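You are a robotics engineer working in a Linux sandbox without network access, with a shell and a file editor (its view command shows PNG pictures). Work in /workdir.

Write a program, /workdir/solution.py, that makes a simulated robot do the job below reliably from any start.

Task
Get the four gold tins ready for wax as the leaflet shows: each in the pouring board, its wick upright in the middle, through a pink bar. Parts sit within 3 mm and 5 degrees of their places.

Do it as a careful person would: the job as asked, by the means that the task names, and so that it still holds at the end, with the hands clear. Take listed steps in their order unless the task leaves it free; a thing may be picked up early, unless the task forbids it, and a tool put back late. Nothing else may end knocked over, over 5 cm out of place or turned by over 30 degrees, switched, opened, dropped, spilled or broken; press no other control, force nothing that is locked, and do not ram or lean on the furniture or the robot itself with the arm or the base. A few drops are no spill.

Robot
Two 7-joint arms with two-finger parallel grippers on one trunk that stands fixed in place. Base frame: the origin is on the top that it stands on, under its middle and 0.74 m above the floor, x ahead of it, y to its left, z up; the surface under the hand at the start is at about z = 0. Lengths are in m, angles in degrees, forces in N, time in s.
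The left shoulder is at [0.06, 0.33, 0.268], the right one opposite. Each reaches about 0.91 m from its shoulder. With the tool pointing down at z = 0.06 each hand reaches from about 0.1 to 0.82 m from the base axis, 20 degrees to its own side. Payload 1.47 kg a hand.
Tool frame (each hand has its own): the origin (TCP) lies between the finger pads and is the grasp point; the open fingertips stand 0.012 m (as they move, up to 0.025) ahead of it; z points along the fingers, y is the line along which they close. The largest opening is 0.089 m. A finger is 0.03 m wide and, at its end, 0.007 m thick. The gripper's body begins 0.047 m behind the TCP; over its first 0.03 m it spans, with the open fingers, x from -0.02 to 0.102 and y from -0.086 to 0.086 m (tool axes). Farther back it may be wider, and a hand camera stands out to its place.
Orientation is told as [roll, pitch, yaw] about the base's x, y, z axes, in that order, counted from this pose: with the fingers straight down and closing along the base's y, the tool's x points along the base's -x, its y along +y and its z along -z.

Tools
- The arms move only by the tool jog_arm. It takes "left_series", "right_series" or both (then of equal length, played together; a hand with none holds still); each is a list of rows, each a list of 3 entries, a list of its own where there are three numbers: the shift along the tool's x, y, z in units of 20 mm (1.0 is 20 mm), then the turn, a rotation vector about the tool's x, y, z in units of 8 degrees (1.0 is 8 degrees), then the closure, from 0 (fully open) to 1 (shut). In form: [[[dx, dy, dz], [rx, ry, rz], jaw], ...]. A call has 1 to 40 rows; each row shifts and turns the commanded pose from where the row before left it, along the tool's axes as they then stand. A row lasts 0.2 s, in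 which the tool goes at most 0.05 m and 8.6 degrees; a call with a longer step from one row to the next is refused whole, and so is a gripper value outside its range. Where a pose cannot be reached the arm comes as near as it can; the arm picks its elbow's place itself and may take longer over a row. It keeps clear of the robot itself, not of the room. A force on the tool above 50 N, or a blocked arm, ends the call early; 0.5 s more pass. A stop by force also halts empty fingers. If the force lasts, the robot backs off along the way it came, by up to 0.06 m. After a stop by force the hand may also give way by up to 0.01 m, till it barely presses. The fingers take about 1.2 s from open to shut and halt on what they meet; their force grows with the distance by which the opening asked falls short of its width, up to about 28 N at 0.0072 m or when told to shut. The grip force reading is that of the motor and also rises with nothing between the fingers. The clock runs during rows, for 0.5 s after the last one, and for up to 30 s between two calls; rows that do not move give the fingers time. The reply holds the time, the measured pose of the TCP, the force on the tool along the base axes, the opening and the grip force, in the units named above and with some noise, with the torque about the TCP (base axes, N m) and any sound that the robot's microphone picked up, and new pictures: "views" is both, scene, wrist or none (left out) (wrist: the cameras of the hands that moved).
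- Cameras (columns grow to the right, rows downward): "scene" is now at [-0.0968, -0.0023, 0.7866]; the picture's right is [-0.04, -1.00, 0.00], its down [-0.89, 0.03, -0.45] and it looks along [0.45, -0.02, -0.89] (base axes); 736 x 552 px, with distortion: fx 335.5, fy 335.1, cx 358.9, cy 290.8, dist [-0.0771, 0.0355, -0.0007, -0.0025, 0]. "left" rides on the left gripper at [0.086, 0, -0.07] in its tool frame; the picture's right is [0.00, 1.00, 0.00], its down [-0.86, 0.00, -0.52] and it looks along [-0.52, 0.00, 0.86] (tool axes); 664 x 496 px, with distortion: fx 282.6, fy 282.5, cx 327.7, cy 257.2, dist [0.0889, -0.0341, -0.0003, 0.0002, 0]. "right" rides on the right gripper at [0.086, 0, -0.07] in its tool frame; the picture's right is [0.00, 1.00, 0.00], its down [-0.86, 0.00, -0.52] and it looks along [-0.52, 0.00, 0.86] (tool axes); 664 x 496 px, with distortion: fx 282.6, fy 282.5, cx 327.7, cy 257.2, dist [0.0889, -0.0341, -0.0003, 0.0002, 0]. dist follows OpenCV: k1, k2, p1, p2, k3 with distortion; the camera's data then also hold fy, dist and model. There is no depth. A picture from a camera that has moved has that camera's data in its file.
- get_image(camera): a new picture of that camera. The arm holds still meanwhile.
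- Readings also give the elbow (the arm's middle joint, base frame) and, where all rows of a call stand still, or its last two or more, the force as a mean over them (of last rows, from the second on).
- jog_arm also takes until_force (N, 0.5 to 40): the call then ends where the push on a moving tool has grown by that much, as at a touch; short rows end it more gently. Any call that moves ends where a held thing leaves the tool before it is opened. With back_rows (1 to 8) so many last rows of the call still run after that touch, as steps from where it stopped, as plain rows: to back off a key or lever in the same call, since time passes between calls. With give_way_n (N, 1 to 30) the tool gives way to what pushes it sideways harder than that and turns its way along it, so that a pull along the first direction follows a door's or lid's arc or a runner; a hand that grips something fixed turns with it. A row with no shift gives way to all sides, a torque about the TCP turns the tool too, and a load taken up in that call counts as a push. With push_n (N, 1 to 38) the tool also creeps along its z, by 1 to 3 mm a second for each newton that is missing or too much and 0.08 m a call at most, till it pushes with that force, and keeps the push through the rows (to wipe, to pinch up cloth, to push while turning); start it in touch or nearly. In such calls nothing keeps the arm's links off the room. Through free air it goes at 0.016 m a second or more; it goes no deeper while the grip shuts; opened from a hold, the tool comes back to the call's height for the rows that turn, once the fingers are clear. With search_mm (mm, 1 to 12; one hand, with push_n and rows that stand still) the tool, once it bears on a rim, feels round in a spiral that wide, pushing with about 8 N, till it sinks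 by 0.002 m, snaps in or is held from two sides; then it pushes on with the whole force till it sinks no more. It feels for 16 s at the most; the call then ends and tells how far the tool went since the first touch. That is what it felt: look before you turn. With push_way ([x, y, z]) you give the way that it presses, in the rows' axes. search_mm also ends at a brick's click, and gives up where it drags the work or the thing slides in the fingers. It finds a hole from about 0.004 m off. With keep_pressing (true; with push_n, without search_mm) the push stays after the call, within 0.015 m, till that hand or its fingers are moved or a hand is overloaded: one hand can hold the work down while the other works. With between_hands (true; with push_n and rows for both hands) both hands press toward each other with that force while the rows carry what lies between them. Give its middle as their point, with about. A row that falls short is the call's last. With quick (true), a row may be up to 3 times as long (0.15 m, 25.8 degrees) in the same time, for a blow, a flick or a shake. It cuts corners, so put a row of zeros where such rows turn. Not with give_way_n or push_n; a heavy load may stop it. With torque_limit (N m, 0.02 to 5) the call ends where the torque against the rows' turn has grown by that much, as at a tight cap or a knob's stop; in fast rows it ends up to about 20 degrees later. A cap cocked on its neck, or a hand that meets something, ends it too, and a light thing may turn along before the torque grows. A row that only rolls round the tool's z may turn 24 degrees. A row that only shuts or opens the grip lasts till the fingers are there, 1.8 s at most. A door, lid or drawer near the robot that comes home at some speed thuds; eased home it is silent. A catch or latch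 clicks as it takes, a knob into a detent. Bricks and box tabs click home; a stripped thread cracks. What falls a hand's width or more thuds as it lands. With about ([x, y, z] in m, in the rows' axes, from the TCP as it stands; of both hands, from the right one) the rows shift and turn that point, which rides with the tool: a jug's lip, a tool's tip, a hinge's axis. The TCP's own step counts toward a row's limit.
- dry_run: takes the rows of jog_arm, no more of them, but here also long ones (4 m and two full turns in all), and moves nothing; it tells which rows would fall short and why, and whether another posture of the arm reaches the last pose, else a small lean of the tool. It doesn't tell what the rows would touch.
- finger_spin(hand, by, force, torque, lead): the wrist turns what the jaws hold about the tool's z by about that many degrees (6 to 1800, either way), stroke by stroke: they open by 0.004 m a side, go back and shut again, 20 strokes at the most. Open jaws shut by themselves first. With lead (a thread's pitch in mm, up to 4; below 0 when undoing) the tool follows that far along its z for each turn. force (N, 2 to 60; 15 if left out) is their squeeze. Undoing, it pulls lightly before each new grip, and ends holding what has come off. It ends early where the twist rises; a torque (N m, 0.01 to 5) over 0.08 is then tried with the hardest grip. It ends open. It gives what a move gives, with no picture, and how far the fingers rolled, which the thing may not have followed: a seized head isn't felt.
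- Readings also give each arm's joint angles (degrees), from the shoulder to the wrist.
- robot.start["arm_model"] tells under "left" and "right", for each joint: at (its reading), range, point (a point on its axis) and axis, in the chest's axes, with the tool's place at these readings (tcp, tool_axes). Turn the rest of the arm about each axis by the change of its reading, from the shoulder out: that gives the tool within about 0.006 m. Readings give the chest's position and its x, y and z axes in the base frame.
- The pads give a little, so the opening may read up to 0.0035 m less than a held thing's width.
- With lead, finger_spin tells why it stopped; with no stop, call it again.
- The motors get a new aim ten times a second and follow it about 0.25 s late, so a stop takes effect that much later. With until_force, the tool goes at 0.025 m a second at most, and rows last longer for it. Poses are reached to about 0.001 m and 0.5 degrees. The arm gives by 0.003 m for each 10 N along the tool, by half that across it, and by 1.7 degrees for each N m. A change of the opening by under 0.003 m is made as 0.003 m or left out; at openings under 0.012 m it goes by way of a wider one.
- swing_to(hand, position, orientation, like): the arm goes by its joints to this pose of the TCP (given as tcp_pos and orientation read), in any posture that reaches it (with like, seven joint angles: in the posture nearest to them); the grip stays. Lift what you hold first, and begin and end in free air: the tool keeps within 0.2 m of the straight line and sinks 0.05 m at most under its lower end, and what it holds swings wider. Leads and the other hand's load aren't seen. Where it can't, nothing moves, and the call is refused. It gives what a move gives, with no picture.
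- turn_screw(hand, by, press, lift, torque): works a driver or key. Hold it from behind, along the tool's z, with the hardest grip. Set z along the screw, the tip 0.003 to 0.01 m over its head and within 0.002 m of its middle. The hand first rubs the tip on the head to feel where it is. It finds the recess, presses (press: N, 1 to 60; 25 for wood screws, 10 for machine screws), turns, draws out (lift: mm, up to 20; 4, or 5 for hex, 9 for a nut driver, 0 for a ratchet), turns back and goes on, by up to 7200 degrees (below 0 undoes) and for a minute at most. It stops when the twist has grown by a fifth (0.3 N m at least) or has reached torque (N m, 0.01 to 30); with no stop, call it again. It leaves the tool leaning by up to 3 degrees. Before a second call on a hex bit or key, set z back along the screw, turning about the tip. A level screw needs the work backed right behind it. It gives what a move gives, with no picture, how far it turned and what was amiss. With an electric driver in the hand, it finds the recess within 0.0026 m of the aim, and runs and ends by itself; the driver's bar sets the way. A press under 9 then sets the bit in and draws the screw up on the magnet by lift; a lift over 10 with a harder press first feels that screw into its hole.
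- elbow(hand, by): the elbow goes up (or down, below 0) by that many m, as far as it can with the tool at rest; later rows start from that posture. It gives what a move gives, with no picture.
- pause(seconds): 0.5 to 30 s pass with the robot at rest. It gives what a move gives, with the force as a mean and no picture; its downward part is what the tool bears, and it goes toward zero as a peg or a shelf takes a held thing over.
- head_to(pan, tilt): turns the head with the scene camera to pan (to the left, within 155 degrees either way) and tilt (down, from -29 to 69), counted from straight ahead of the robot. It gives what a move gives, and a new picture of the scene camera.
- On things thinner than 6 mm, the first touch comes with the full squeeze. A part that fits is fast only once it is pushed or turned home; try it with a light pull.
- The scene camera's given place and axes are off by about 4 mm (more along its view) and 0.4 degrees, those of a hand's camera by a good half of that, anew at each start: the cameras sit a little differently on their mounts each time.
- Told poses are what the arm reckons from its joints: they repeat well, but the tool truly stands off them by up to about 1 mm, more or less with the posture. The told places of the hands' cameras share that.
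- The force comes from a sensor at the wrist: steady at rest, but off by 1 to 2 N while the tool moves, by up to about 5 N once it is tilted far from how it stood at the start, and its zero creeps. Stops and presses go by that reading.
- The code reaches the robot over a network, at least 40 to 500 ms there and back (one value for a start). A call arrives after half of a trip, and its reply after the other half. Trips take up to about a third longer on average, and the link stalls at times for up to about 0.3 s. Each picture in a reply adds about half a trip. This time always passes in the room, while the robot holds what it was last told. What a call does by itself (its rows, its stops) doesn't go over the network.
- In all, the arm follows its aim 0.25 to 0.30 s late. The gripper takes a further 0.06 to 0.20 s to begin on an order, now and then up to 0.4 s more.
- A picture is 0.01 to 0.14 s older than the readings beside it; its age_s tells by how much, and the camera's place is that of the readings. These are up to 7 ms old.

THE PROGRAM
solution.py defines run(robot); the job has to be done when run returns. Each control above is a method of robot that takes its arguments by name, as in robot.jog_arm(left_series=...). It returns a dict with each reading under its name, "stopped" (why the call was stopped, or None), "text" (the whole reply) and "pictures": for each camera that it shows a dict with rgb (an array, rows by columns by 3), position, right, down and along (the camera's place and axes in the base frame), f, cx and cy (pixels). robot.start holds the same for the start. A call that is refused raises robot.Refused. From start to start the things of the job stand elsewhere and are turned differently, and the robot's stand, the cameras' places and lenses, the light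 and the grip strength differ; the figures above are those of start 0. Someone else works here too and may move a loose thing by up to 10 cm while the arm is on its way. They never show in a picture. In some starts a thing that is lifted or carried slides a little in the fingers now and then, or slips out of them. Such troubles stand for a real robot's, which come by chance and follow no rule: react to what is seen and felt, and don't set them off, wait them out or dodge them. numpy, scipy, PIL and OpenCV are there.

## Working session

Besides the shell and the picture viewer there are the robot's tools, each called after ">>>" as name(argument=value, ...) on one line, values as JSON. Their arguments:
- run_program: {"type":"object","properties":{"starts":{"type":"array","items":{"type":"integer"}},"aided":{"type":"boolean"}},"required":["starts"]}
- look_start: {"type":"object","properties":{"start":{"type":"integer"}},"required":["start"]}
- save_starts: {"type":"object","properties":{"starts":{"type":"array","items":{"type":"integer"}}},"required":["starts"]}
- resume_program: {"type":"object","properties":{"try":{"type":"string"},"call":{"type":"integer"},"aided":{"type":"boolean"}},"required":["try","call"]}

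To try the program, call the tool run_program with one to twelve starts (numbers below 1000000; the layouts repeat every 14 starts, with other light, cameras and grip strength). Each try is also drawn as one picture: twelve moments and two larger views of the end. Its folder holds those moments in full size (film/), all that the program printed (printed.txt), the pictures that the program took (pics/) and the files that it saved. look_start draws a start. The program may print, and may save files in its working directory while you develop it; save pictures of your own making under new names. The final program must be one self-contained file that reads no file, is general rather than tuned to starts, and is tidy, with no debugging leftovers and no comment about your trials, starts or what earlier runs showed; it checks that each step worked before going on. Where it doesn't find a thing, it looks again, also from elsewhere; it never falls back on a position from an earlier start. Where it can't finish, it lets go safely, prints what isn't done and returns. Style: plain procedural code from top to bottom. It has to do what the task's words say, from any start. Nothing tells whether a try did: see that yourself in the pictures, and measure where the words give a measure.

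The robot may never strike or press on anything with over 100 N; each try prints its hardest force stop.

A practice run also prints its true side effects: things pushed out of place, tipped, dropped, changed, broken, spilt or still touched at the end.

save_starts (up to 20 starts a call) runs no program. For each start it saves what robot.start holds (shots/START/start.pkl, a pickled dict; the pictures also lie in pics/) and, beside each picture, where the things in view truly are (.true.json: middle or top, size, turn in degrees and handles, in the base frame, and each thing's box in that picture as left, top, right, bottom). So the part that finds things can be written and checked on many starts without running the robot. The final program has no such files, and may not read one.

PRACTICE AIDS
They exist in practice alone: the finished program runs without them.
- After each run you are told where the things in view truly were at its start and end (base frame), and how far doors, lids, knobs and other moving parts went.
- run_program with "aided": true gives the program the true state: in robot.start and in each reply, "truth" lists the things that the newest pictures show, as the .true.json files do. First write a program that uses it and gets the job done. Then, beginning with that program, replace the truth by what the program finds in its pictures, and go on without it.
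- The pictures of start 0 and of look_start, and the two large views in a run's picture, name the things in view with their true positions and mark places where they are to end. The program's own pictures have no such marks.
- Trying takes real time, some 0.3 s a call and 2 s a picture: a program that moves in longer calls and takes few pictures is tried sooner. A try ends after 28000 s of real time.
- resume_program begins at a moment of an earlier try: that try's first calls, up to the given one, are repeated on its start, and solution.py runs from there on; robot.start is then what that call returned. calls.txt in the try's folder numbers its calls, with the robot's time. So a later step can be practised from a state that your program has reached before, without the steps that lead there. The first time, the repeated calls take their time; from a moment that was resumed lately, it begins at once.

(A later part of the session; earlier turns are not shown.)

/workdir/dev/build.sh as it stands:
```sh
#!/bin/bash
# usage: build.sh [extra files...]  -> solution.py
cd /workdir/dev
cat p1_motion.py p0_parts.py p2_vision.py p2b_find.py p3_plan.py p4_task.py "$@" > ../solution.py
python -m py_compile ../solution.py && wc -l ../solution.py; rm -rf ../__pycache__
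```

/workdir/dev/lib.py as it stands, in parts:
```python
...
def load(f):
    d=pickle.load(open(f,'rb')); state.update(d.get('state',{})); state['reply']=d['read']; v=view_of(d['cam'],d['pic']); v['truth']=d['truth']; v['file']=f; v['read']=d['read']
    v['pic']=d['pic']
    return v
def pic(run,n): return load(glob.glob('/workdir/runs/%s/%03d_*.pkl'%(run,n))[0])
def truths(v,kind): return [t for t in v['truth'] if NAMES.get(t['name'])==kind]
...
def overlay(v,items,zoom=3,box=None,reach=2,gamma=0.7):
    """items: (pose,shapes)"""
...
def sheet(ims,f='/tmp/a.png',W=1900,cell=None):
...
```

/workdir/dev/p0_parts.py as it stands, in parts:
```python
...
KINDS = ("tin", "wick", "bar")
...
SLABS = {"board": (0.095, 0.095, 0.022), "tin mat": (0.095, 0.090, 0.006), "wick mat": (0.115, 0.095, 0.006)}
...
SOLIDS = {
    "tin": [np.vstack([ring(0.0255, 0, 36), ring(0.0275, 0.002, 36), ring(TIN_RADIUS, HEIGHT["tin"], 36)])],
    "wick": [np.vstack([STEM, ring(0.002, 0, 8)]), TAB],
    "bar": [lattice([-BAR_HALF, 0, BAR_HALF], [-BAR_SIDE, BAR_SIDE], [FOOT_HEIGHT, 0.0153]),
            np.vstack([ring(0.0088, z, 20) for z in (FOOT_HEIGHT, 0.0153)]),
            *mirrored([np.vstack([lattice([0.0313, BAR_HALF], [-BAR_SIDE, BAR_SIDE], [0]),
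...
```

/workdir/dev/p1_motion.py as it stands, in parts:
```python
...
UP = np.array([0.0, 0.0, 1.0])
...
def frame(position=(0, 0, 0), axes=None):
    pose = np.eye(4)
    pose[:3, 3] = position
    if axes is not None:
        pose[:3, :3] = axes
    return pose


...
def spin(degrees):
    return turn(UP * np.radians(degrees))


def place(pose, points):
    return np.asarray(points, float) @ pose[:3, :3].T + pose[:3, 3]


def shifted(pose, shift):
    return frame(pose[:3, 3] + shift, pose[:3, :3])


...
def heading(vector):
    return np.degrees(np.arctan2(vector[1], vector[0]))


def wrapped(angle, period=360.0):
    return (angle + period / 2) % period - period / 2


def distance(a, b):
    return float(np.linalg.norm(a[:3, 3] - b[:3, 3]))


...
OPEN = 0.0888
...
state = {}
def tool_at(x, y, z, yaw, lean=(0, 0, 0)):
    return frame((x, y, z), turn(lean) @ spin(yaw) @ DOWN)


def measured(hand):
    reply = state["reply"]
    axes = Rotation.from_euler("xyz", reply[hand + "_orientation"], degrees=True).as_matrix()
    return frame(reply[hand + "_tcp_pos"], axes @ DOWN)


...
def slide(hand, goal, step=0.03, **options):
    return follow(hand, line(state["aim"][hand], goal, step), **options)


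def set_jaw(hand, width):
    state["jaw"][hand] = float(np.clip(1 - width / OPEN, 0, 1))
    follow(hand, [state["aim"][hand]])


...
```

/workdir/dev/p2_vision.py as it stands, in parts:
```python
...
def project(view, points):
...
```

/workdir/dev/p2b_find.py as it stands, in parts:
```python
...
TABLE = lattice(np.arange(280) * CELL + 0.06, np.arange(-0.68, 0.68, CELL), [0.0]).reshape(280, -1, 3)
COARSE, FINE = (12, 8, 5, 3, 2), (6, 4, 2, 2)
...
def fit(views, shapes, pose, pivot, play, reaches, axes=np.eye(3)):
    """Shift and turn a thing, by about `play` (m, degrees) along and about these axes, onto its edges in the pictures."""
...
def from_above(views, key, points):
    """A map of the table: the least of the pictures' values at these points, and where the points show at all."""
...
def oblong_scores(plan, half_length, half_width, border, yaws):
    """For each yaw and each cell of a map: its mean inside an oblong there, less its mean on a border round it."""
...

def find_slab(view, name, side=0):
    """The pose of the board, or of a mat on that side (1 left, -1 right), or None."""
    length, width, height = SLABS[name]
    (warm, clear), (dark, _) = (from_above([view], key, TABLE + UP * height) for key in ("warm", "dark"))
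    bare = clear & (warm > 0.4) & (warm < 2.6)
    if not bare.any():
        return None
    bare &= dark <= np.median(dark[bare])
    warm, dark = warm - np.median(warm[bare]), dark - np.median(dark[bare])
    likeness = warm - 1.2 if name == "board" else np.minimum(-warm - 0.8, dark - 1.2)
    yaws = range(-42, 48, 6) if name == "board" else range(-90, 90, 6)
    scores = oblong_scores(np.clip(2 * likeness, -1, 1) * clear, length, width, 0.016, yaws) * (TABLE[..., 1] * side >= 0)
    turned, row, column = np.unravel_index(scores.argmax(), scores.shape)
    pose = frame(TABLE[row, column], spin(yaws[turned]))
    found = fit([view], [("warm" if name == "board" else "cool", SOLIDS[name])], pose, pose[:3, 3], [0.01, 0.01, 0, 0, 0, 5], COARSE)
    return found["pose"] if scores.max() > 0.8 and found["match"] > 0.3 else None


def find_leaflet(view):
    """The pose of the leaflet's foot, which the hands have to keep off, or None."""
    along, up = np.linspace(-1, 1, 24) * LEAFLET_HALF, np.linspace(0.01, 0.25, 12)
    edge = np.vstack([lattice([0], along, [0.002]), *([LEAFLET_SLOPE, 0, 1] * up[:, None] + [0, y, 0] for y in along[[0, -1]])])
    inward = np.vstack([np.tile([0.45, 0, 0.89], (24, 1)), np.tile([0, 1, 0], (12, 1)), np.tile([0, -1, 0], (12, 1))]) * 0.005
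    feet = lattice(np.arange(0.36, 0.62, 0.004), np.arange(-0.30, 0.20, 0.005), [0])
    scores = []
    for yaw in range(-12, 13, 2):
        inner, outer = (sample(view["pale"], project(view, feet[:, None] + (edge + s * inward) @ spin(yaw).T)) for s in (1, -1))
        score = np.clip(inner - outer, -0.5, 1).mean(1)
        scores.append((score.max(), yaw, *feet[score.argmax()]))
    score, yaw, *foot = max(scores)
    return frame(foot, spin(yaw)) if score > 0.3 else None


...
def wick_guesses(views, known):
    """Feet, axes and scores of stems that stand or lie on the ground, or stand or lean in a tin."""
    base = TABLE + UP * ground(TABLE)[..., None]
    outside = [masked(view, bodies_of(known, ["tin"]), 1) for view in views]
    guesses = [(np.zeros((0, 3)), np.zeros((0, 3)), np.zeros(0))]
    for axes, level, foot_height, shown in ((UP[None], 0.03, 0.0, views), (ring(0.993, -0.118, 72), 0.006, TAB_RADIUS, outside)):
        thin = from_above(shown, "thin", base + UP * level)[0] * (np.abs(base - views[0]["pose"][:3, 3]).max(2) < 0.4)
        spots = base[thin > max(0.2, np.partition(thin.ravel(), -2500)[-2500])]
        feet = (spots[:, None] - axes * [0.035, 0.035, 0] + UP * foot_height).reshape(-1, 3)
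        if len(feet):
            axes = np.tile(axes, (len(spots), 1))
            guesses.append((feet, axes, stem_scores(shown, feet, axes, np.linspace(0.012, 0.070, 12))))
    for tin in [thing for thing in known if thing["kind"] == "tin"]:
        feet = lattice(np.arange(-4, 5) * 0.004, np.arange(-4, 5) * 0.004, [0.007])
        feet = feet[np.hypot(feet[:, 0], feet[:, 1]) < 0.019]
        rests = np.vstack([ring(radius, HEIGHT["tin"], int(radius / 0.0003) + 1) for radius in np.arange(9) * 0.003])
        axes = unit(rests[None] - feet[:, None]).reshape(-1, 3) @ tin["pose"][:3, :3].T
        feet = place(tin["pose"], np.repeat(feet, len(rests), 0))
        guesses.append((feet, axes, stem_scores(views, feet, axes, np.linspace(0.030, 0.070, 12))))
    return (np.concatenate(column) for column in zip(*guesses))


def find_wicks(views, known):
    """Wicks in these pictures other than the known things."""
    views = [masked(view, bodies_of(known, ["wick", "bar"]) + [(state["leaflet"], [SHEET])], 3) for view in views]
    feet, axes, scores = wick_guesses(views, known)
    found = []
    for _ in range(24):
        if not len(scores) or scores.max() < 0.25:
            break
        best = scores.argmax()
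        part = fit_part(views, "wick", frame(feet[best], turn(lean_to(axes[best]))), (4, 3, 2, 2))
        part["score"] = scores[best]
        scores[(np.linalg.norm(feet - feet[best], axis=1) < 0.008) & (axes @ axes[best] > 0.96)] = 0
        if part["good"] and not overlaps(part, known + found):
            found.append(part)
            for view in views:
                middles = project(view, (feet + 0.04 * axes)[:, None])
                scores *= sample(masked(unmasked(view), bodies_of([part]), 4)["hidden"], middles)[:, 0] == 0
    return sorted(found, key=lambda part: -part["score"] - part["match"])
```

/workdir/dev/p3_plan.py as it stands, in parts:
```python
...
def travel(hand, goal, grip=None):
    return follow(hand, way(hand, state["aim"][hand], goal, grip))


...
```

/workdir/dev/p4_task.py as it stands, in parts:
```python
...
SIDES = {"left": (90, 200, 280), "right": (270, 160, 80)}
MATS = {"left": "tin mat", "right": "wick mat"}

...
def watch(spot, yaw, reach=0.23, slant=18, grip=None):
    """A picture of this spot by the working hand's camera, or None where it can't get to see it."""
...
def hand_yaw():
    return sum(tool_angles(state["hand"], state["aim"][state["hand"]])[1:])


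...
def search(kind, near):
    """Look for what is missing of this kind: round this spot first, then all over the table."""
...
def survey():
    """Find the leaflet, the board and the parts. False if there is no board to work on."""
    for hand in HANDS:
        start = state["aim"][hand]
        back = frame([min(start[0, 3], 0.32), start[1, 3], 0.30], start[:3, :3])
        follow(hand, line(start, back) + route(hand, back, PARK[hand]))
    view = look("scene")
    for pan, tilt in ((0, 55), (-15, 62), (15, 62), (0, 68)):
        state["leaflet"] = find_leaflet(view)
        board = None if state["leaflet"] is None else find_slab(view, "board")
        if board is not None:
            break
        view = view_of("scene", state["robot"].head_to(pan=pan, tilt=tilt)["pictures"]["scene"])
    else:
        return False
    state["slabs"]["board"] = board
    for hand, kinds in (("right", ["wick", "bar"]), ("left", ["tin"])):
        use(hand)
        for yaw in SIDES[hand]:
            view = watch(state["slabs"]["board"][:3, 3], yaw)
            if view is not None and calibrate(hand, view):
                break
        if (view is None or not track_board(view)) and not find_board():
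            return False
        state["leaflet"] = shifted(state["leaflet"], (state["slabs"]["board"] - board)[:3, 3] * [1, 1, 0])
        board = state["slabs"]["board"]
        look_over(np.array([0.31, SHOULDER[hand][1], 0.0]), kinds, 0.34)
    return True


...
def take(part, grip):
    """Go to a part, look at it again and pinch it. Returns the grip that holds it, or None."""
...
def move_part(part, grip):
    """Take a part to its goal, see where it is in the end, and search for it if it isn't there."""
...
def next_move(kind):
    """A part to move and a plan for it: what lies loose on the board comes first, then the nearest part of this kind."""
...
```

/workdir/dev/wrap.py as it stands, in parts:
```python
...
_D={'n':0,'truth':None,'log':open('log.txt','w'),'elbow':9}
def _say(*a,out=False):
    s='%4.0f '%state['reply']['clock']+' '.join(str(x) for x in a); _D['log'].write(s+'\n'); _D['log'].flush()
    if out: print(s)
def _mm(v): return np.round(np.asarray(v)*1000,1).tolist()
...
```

View /tmp/a.png

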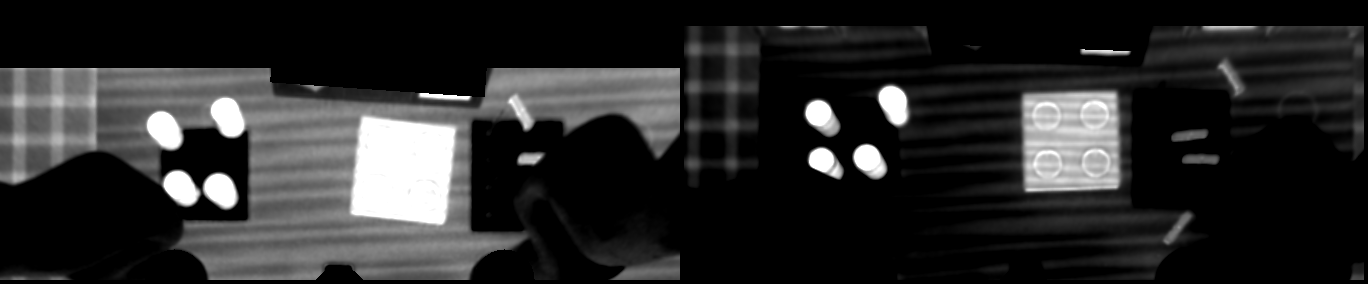

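```bash
cd /workdir; python - <<'EOF'
p='/workdir/dev/p2b_find.py'; s=open(p).read()
a=s.index('def find_slab('); b=s.index('def find_leaflet')
s=s[:a]+'''def find_slab(view, name, side=0):
    """The pose of the board, warmer in colour than the table, or of a cooler mat on that side (1 left, -1 right), or None."""
    length, width, height = SLABS[name]
    feature, yaws = ("warm", range(-42, 48, 6)) if name == "board" else ("cool", range(-90, 90, 9))
    plan, clear = from_above([view], feature, TABLE + UP * height)
    clear &= TABLE[..., 1] * side >= 0
    best = 0.8, None
    for level in np.linspace(*np.percentile(plan[clear], [35, 97]), 7)[1:-1] if clear.any() else []:
        scores = oblong_scores(np.clip(3 * (plan - level), -1, 1) * clear, length, width, 0.016, yaws)
        turned, row, column = np.unravel_index(scores.argmax(), scores.shape)
        if scores.max() > best[0]:
            best = scores.max(), frame(TABLE[row, column], spin(yaws[turned]))
    if best[1] is None:
        return None
    found = fit([view], [(feature, SOLIDS[name])], best[1], best[1][:3, 3], [0.01, 0.01, 0, 0, 0, 5], COARSE)
    return found["pose"] if found["match"] > 0.3 else None


'''+s[b:]
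s=s.replace('''        spots = base[thin > max(0.2, np.partition(thin.ravel(), -2500)[-2500])]
''','''        spots = base[thin > 0.25][::1 if len(axes) == 1 else 7]
''')
s=s.replace('''    return sorted(found, key=lambda part: -part["score"] - part["match"])''','''    return sorted((part for part in found if part["matches"][1] > 0.5), key=lambda part: -part["matches"].prod())''')
open(p,'w').write(s)
p='/workdir/dev/p4_task.py'; s=open(p).read()
s=s.replace('''        state["leaflet"] = shifted(state["leaflet"], (state["slabs"]["board"] - board)[:3, 3] * [1, 1, 0])
        board = state["slabs"]["board"]
''','''        if distance(state["slabs"]["board"], board) < 0.018:
            state["leaflet"] = shifted(state["leaflet"], (state["slabs"]["board"] - board)[:3, 3] * [1, 1, 0])
            board = state["slabs"]["board"]
''')
open(p,'w').write(s)
EOF
cat > /tmp/d.py <<'EOF'
exec(open('/workdir/dev/lib.py').read())
for f in sorted(glob.glob('/workdir/runs/00[567]*/*scene_[as]*.pkl')):
    v=load(f); state['leaflet']=find_leaflet(v); t0=time.time(); b=find_slab(v,'board'); t=truths(v,'board')[0]
    out=[f[14:26],((b[:3,3]-t['centre'])[:2]*1000).round(1),round(wrapped(heading(b[:3,0])-t['yaw'],90),1),round(time.time()-t0,1)]
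    r=f.rsplit('/',1)[0]
    for h,name in (('left','tin mat'),('right','wick mat')):
        w=load((sorted(glob.glob(r+'/*%s_look_over*'%h)) or sorted(glob.glob(r+'/*%s_survey*'%h)))[0]); state['leaflet']=find_leaflet(v); m=find_slab(w,name,1 if h=='left' else -1)
        tt=[t for t in w['truth'] if t['name']==name.replace('mat','board')]
        out+=[None if m is None else (((m[:3,3]-tt[0]['centre'])[:2]*1000).round(1),round(wrapped(heading(m[:3,0])-tt[0]['yaw']-90,180),1)) if tt else ((m[:2,3]*1000).round(),round(heading(m[:3,0])))]
    print(*out)
EOF
python /tmp/d.py
cat > dev/drops.py <<'EOF'


# ======================= DEV: drop data
import random as _r
def _views(spot,tag):
    _say('DROP',tag,_mm(spot),'pics from',_D['n']+1)
    for yaw in SIDES[state['hand']]: watch(spot*[1,1,0],yaw,0.27,22)
def _drop(kind,mode):
    m=next_move(kind)
    if m is None: return
    part,grip=m; grip=take(part,grip)
    if grip is None: return
    hand=grip['hand']; board=state['slabs']['board']; rng=_D['rng']
    goal=grip['goal'].copy(); tilt=0
    if mode=='tin':
        a=rng.uniform(0,6.28); r=rng.uniform(0.008,0.03); goal[:2,3]+=r*np.array([np.cos(a),np.sin(a)]); z={'wick':0.073,'bar':0.108,'tin':0.042}[kind]
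    elif mode=='board':
        goal[:2,3]=place(board,[rng.uniform(-.07,.07),rng.uniform(-.11,.06),0])[:2]; z={'wick':0.073,'bar':0.108,'tin':0.05}[kind]
        if kind=='bar': goal[:3,:3]=spin(rng.uniform(-40,40))@goal[:3,:3]
    else:
        goal[:2,3]=[rng.uniform(0.25,0.36),rng.uniform(0.03,0.18) if mode=='table' else (rng.uniform(-0.42,-0.38) if kind!='tin' else rng.uniform(0.1,0.2))]; z=0.04; tilt=rng.uniform(35,50)*(1 if kind!='tin' else 1.2)
    goal[2,3]=z; tool=goal@np.linalg.inv(grip['held'])
    if tilt:
        tool=tool_at(*tool[:3,3],hand_yaw()); tool[2,3]+=0.02
        yaw=rng.uniform(100,260); tool=tool_at(*tool[:3,3],yaw,spin(yaw)@[0,np.radians(tilt),0])
    travel(hand,tool,grip); spot=(measured(hand)@grip['held'])[:3,3]
    set_jaw(hand,min(OPEN,grip['width']+0.03)); state['reply']=state['robot'].pause(seconds=1); slide(hand,shifted(state['aim'][hand],UP*0.05))
    _views(spot,kind+' '+mode)
    if grip['station'] is not None and kind!='tin': _D['skip'].append((kind,grip['station']))
_es=empty_stations
def empty_stations(kind): return [s for s in _es(kind) if (kind,s) not in _D['skip']]
def work():
    seed=int(abs(state['slabs']['board'][0,3])*1e6); _D['rng']=np.random.default_rng(seed); _D['skip']=[]
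    what=MODE(state['slabs']['board'])
    for kind in KINDS:
        if kind==what:
            for mode in {'wick':('tin','board','table','mat'),'bar':('tin','board','board','tin'),'tin':('board','tin','table','table')}[kind]: _drop(kind,mode)
            return
        for _ in range(6):
            m=next_move(kind) if empty_stations(kind) else None
            if m: move_part(*m)
EOF
echo "MODE=lambda b:'wick'" > /tmp/mode.py; dev/build.sh wrap.py drops.py /tmp/mode.py
```

```text
005_start0/0 [-2.8  0.7] -0.4 0.7 (array([ 3. , -0.1]), np.float64(-0.1)) (array([2.6, 1.1]), np.float64(-0.1))
006_start1/0 [ 4.3 -1.3] 0.7 0.6 (array([-1.5, -1.4]), np.float64(0.1)) (array([-2.3, -0.2]), np.float64(0.2))
006_start10/ [-2.4  0.4] 0.1 0.6 (array([ 1. , -3.7]), np.float64(-0.1)) (array([1.4, 0.8]), np.float64(0.1))
006_start11/ [-2.8 -8.9] -0.6 0.6 (array([-0.5, -2.6]), np.float64(-0.1)) (array([-1.7, -3.2]), np.float64(-0.3))
006_start12/ [ 1.6 -5.9] -0.3 0.6 (array([-1.1,  2. ]), np.float64(-0.0)) (array([-0.2,  1.7]), np.float64(0.3))
006_start13/ [ 3.5 -0.3] -0.5 0.8 (array([ 3. , -0.1]), np.float64(-0.3)) (array([ 0.4, -0.5]), np.float64(-0.4))
006_start2/0 [-15.2  -0.1] -0.3 0.7 (array([0.6, 2.9]), np.float64(-0.1)) (array([1.2, 0.2]), np.float64(0.2))
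006_start7/0 [4.7 5.7] 0.9 0.7 (array([-4.4,  1.9]), np.float64(89.8)) (array([ 2.1, -0.5]), np.float64(0.2))
006_start8/0 [10.6  0.7] -0.3 0.7 (array([ 1.2, -1.4]), np.float64(-0.2)) (array([-0.9, -1.7]), np.float64(-0.1))
007_start0/0 [-2.8  0.7] -0.5 0.7 (array([ 1.1, -0. ]), np.float64(-0.0)) (array([0.2, 0.7]), np.float64(0.1))
007_start12/ [ 1.6 -5.8] -0.4 0.7 (array([-0.1,  0.2]), np.float64(0.1)) (array([-0.4, -0.4]), np.float64(0.3))
1394 ../solution.py
```

>>> run_program(starts=[15,16,17,18,19], aided=true)

```text
start 15: the program ran to its end; ended at 347 s after 185 calls; force stops 0; side effects: none; picture: runs/008_start15/film.png
truly, at the start (base frame, m): pouring board middle [0.291, -0.086, 0.011], turned -91.0 degrees; gold tin middle [0.178, 0.417, 0.026], turned 171.0 degrees; waxed wick middle [0.203, -0.253, 0.043], turned -93.0 degrees; wick bar middle [0.19, -0.322, 0.014], turned -105.0 degrees; gold tin middle [0.363, 0.372, 0.027], turned -151.0 degrees; waxed wick middle [0.259, -0.256, 0.043], turned -93.0 degrees; wick bar middle [0.254, -0.353, 0.014], turned -93.0 degrees; gold tin middle [0.239, 0.282, 0.027], turned -88.0 degrees; waxed wick middle [0.315, -0.259, 0.043], turned -93.0 degrees; wick bar middle [0.313, -0.342, 0.014], turned 119.0 degrees; gold tin middle [0.334, 0.248, 0.027], turned -30.0 degrees; waxed wick middle [0.371, -0.262, 0.043], turned -93.0 degrees; wick bar middle [0.394, -0.401, 0.011], turned -11.0 degrees; wick leaflet middle [0.554, -0.06, 0.133], turned -86.0 degrees; kraft card bundle middle [0.6, -0.41, 0.017], turned -88.0 degrees; wick board middle [0.283, -0.319, 0.003], turned -93.0 degrees
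truly, at the end (base frame, m): pouring board middle [0.291, -0.087, 0.011], turned -90.0 degrees; gold tin middle [0.244, -0.037, 0.033], turned 20.0 degrees; waxed wick middle [0.291, 0.046, 0.006], turned -13.0 degrees; wick bar middle [0.19, -0.322, 0.014], turned -105.0 degrees; gold tin middle [0.339, -0.04, 0.033], turned 148.0 degrees; waxed wick middle [0.324, -0.058, 0.054], turned -54.0 degrees; wick bar middle [0.254, -0.353, 0.014], turned -93.0 degrees; gold tin middle [0.242, -0.135, 0.033], turned -102.0 degrees; waxed wick middle [0.328, -0.079, 0.059], turned -40.0 degrees; wick bar middle [0.313, -0.342, 0.014], turned 119.0 degrees; gold tin middle [0.339, -0.135, 0.033], turned -75.0 degrees; waxed wick middle [0.354, -0.429, 0.008], turned 89.0 degrees; wick bar middle [0.394, -0.401, 0.011], turned -11.0 degrees; wick board middle [0.283, -0.319, 0.003], turned -93.0 degrees; kraft card bundle middle [0.6, -0.41, 0.017], turned -88.0 degrees
 347   stop right fell short [25.7, 103.5, -33.6] [-0.3, 0.0, 0.6]
Not done: 4 of the 4 bars are not in place.
 347 END pics 45 min elbow 0.4129 cpu 25

start 16: the program ran to its end; ended at 332 s after 176 calls; force stops 0; side effects: none; picture: runs/008_start16/film.png
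truly, at the start (base frame, m): pouring board middle [0.343, -0.14, 0.011], turned -88.0 degrees; gold tin middle [0.264, 0.371, 0.026], turned 28.0 degrees; waxed wick middle [0.246, -0.303, 0.043], turned -90.0 degrees; wick bar middle [0.241, -0.365, 0.014], turned 148.0 degrees; gold tin middle [0.432, 0.375, 0.025], turned -92.0 degrees; waxed wick middle [0.302, -0.303, 0.043], turned -90.0 degrees; wick bar middle [0.302, -0.4, 0.014], turned -90.0 degrees; gold tin middle [0.272, 0.244, 0.027], turned -11.0 degrees; waxed wick middle [0.358, -0.303, 0.043], turned -90.0 degrees; wick bar middle [0.358, -0.4, 0.014], turned -90.0 degrees; gold tin middle [0.43, 0.196, 0.026], turned 167.0 degrees; waxed wick middle [0.439, -0.312, 0.043], turned -10.0 degrees; wick bar middle [0.431, -0.429, 0.011], turned -34.0 degrees; wick leaflet middle [0.609, -0.104, 0.133], turned -89.0 degrees; wick board middle [0.33, -0.365, 0.003], turned -90.0 degrees; kraft card bundle middle [0.65, -0.46, 0.017], turned -88.0 degrees
truly, at the end (base frame, m): pouring board middle [0.343, -0.14, 0.011], turned -88.0 degrees; gold tin middle [0.39, -0.089, 0.033], turned -47.0 degrees; waxed wick middle [0.38, 0.179, 0.009], turned -78.0 degrees; wick bar middle [0.241, -0.365, 0.014], turned 148.0 degrees; gold tin middle [0.293, -0.093, 0.033], turned -121.0 degrees; waxed wick middle [0.279, -0.108, 0.05], turned -54.0 degrees; wick bar middle [0.302, -0.4, 0.014], turned -90.0 degrees; gold tin middle [0.296, -0.189, 0.033], turned -24.0 degrees; waxed wick middle [0.356, -0.156, 0.028], turned -17.0 degrees; wick bar middle [0.358, -0.4, 0.014], turned -90.0 degrees; gold tin middle [0.391, -0.186, 0.033], turned 127.0 degrees; waxed wick middle [0.309, -0.341, 0.043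], turned 137.0 degrees; wick bar middle [0.431, -0.429, 0.011], turned -34.0 degrees
 200   stop right stopped in row 16 (right hand): the held thing left the tool; the commanded pose is now the measured one [-0.6, 0.3, -0.5] [0.0, 0.3, -0.4]
Not done: 4 of the 4 bars are not in place.
 332 END pics 43 min elbow 0.2271 cpu 22

start 17: the program ran to its end; ended at 329 s after 179 calls; force stops 0; side effects: none; picture: runs/008_start17/film.png
truly, at the start (base frame, m): pouring board middle [0.324, -0.087, 0.011], turned -78.0 degrees; gold tin middle [0.247, 0.403, 0.027], turned -137.0 degrees; waxed wick middle [0.253, -0.253, 0.043], turned -92.0 degrees; wick bar middle [0.196, -0.385, 0.008], turned 87.0 degrees; gold tin middle [0.38, 0.346, 0.027], turned -148.0 degrees; waxed wick middle [0.309, -0.256, 0.043], turned -92.0 degrees; wick bar middle [0.312, -0.33, 0.014], turned -85.0 degrees; gold tin middle [0.271, 0.309, 0.027], turned 121.0 degrees; waxed wick middle [0.365, -0.258, 0.043], turned -92.0 degrees; wick bar middle [0.361, -0.355, 0.014], turned -92.0 degrees; gold tin middle [0.361, 0.241, 0.027], turned -177.0 degrees; waxed wick middle [0.421, -0.261, 0.043], turned -92.0 degrees; wick bar middle [0.449, -0.35, 0.011], turned -7.0 degrees; wick leaflet middle [0.614, -0.04, 0.133], turned -90.0 degrees; wick board middle [0.335, -0.319, 0.003], turned -92.0 degrees; kraft card bundle middle [0.65, -0.41, 0.017], turned -88.0 degrees
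truly, at the end (base frame, m): pouring board middle [0.324, -0.087, 0.011], turned -78.0 degrees; gold tin middle [0.266, -0.05, 0.033], turned 112.0 degrees; waxed wick middle [0.341, 0.094, 0.037], turned -41.0 degrees; wick bar middle [0.196, -0.385, 0.008], turned 87.0 degrees; gold tin middle [0.362, -0.031, 0.033], turned -138.0 degrees; waxed wick middle [0.364, -0.039, 0.053], turned -40.0 degrees; wick bar middle [0.312, -0.33, 0.014], turned -85.0 degrees; gold tin middle [0.286, -0.145, 0.033], turned 12.0 degrees; waxed wick middle [0.348, -0.037, 0.05], turned -62.0 degrees; wick bar middle [0.361, -0.355, 0.014], turned -92.0 degrees; gold tin middle [0.382, -0.125, 0.033], turned 146.0 degrees; waxed wick middle [0.274, -0.38, 0.043], turned 92.0 degrees; wick bar middle [0.449, -0.35, 0.011], turned -7.0 degrees
Not done: 4 of the 4 bars are not in place.
 328 END pics 44 min elbow 0.22 cpu 26

start 18: the program ran to its end; ended at 289 s after 184 calls; force stops 0; side effects: none; picture: runs/008_start18/film.png
truly, at the start (base frame, m): pouring board middle [0.335, -0.106, 0.011], turned -89.0 degrees; gold tin middle [0.261, 0.353, 0.027], turned 95.0 degrees; waxed wick middle [0.246, -0.303, 0.043], turned -90.0 degrees; gold tin middle [0.408, 0.35, 0.027], turned -28.0 degrees; waxed wick middle [0.302, -0.303, 0.043], turned -90.0 degrees; wick bar middle [0.302, -0.4, 0.014], turned -90.0 degrees; gold tin middle [0.28, 0.245, 0.027], turned 100.0 degrees; waxed wick middle [0.358, -0.303, 0.043], turned -90.0 degrees; wick bar middle [0.358, -0.4, 0.014], turned -90.0 degrees; gold tin middle [0.382, 0.243, 0.027], turned -86.0 degrees; waxed wick middle [0.414, -0.303, 0.043], turned -90.0 degrees; wick bar middle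 [0.444, -0.39, 0.011], turned 164.0 degrees; wick leaflet middle [0.576, -0.082, 0.133], turned -92.0 degrees; wick board middle [0.33, -0.365, 0.003], turned -90.0 degrees; kraft card bundle middle [0.65, -0.46, 0.017], turned -88.0 degrees; tin board middle [0.333, 0.284, 0.003], turned -86.0 degrees
truly, at the end (base frame, m): pouring board middle [0.335, -0.106, 0.011], turned -89.0 degrees; gold tin middle [0.287, -0.06, 0.033], turned 50.0 degrees; waxed wick middle [0.252, -0.305, 0.043], turned -91.0 degrees; wick bar middle [0.211, -0.437, 0.011], turned -171.0 degrees; gold tin middle [0.382, -0.057, 0.033], turned -29.0 degrees; waxed wick middle [0.392, -0.265, 0.009], turned 10.0 degrees; wick bar middle [0.302, -0.4, 0.014], turned -90.0 degrees; gold tin middle [0.288, -0.154, 0.033], turned 30.0 degrees; waxed wick middle [0.371, -0.077, 0.054], turned -57.0 degrees; wick bar middle [0.358, -0.4, 0.014], turned -90.0 degrees; gold tin middle [0.385, -0.153, 0.033], turned -134.0 degrees; waxed wick middle [0.34, 0.051, 0.037], turned -20.0 degrees; wick bar middle [0.444, -0.39, 0.011], turned 164.0 degrees
 272   stop right stopped in row 5 (right hand): the held thing left the tool; the commanded pose is now the measured one [-39.5, 79.3, -19.7] [0.4, 0.0, -0.1]
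Not done: 4 of the 4 bars are not in place.
 289 END pics 45 min elbow 0.25 cpu 22

start 19: the program ran to its end; ended at 302 s after 181 calls; force stops 0; side effects: none; picture: runs/008_start19/film.png
truly, at the start (base frame, m): pouring board middle [0.32, -0.091, 0.011], turned -93.0 degrees; gold tin middle [0.272, 0.394, 0.027], turned 136.0 degrees; waxed wick middle [0.256, -0.255, 0.043], turned -87.0 degrees; wick bar middle [0.233, -0.322, 0.011], turned 131.0 degrees; gold tin middle [0.386, 0.421, 0.026], turned 83.0 degrees; waxed wick middle [0.312, -0.252, 0.043], turned -87.0 degrees; wick bar middle [0.316, -0.349, 0.014], turned -87.0 degrees; gold tin middle [0.291, 0.239, 0.027], turned -172.0 degrees; waxed wick middle [0.368, -0.25, 0.043], turned -87.0 degrees; wick bar middle [0.372, -0.346, 0.014], turned -87.0 degrees; gold tin middle [0.399, 0.251, 0.027], turned -146.0 degrees; waxed wick middle [0.423, -0.247, 0.043], turned -87.0 degrees; wick bar middle [0.442, -0.404, 0.011], turned -26.0 degrees; wick leaflet middle [0.599, -0.097, 0.133], turned -89.0 degrees; wick board middle [0.342, -0.313, 0.003], turned -87.0 degrees; kraft card bundle middle [0.65, -0.41, 0.017], turned -88.0 degrees
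truly, at the end (base frame, m): pouring board middle [0.32, -0.091, 0.011], turned -93.0 degrees; gold tin middle [0.37, -0.046, 0.033], turned 73.0 degrees; waxed wick middle [0.361, 0.037, 0.037], turned -20.0 degrees; wick bar middle [0.233, -0.322, 0.011], turned 131.0 degrees; gold tin middle [0.275, -0.041, 0.033], turned 20.0 degrees; waxed wick middle [0.36, -0.041, 0.055], turned -56.0 degrees; wick bar middle [0.316, -0.349, 0.014], turned -87.0 degrees; gold tin middle [0.365, -0.141, 0.033], turned 141.0 degrees; waxed wick middle [0.315, -0.131, 0.059], turned -39.0 degrees; wick bar middle [0.372, -0.346, 0.014], turned -87.0 degrees; gold tin middle [0.27, -0.135, 0.033], turned -150.0 degrees; waxed wick middle [0.412, -0.455, 0.006], turned 23.0 degrees; wick bar middle [0.442, -0.404, 0.011], turned -26.0 degrees; wick board middle [0.342, -0.313, 0.003], turned -87.0 degrees
 302   stop right fell short [56.6, 99.1, -31.1] [0.5, -0.2, -0.1]
Not done: 4 of the 4 bars are not in place.
 302 END pics 43 min elbow 0.2478 cpu 22
```

```bash
cd /workdir; grep -h "DROP" runs/008*/log.txt | cut -c1-80; cat > /tmp/d.py <<'EOF'
exec(open('/workdir/dev/lib.py').read())
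import re
ims=[]
for r in sorted(glob.glob('/workdir/runs/008*')):
    for l in open(r+'/log.txt'):
        if 'DROP' not in l: continue
        n=int(l.split()[-1]); V=[pic(r.split('/')[-1],n+i) for i in range(3)]
        spot=np.array(eval(re.search(r'\[.*\]',l).group()))/1000
        t=min([t for v in V for t in truths(v,'wick')],key=lambda t:np.linalg.norm((t['centre']-spot)[:2]))
        print(r[-2:],n,t['centre'],t['yaw'],t['tilt'],t['foot_top_z'])
        if t['tilt']<3 and t['centre'][2]>0.04: continue
        for v in V:
            c=project(v,np.array(t['centre'])); ims.append(overlay(v,[],zoom=1.75,box=np.r_[c-58,c+58],gamma=.85))
sheet(ims,W=1870)
EOF
python /tmp/d.py
```

```text
 222 DROP wick tin [328.6, -48.5, 75.5] pics from 28
 257 DROP wick board [328.8, -77.0, 74.4] pics from 33
 295 DROP wick table [306.2, 99.7, 97.6] pics from 38
 330 DROP wick mat [323.2, -400.5, 75.2] pics from 43
 205 DROP wick tin [381.4, -105.4, 72.5] pics from 26
 240 DROP wick board [295.0, -88.7, 73.0] pics from 31
 279 DROP wick table [344.2, 172.7, 81.7] pics from 36
 315 DROP wick mat [310.2, -333.9, 82.8] pics from 41
 204 DROP wick tin [370.3, -14.1, 74.1] pics from 27
 239 DROP wick board [378.5, -19.6, 73.1] pics from 32
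 275 DROP wick table [344.8, 88.9, 70.1] pics from 37
 313 DROP wick mat [275.9, -371.0, 73.9] pics from 42
 183 DROP wick tin [376.5, -69.8, 71.7] pics from 28
 213 DROP wick board [382.1, -210.7, 73.1] pics from 33
 245 DROP wick table [345.6, 45.3, 81.1] pics from 38
 276 DROP wick mat [305.6, -336.0, 41.9] pics from 43
 185 DROP wick tin [359.7, -40.6, 71.9] pics from 26
 216 DROP wick board [315.1, -130.4, 72.6] pics from 31
 252 DROP wick table [366.1, 33.7, 72.1] pics from 36
 286 DROP wick mat [404.0, -413.8, 78.8] pics from 41
15 28 [0.324, -0.058, 0.054] -54.0 14 [0.015, 0.092]
15 33 [0.328, -0.079, 0.059] -40.0 0 [0.022, 0.095]
15 38 [0.291, 0.046, 0.006] -13.0 97 [-0.011, 0.022]
15 43 [0.354, -0.429, 0.008] 89.0 102 [-0.011, 0.028]
16 26 [0.356, -0.156, 0.028] -17.0 97 [0.011, 0.044]
16 31 [0.279, -0.108, 0.05] -54.0 39 [0.014, 0.086]
16 36 [0.38, 0.179, 0.009] -78.0 92 [-0.005, 0.022]
16 41 [0.309, -0.341, 0.043] 137.0 0 [0.006, 0.079]
17 27 [0.361, -0.032, 0.054] -44.0 21 [0.015, 0.092]
17 32 [0.364, -0.039, 0.053] -40.0 29 [0.014, 0.091]
17 37 [0.341, 0.094, 0.037] -41.0 0 [0.0, 0.073]
17 42 [0.274, -0.38, 0.043] 92.0 0 [0.006, 0.079]
18 28 [0.372, -0.078, 0.054] -54.0 13 [0.015, 0.092]
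18 33 [0.392, -0.265, 0.009] 10.0 92 [-0.007, 0.024]
18 38 [0.34, 0.051, 0.037] -20.0 0 [0.0, 0.073]
18 43 [0.252, -0.305, 0.043] -91.0 0 [0.006, 0.079]
19 26 [0.36, -0.041, 0.055] -56.0 0 [0.019, 0.092]
19 31 [0.315, -0.131, 0.059] -39.0 0 [0.022, 0.095]
19 36 [0.361, 0.037, 0.037] -20.0 0 [0.0, 0.073]
19 41 [0.412, -0.455, 0.006] 23.0 97 [-0.011, 0.022]
```

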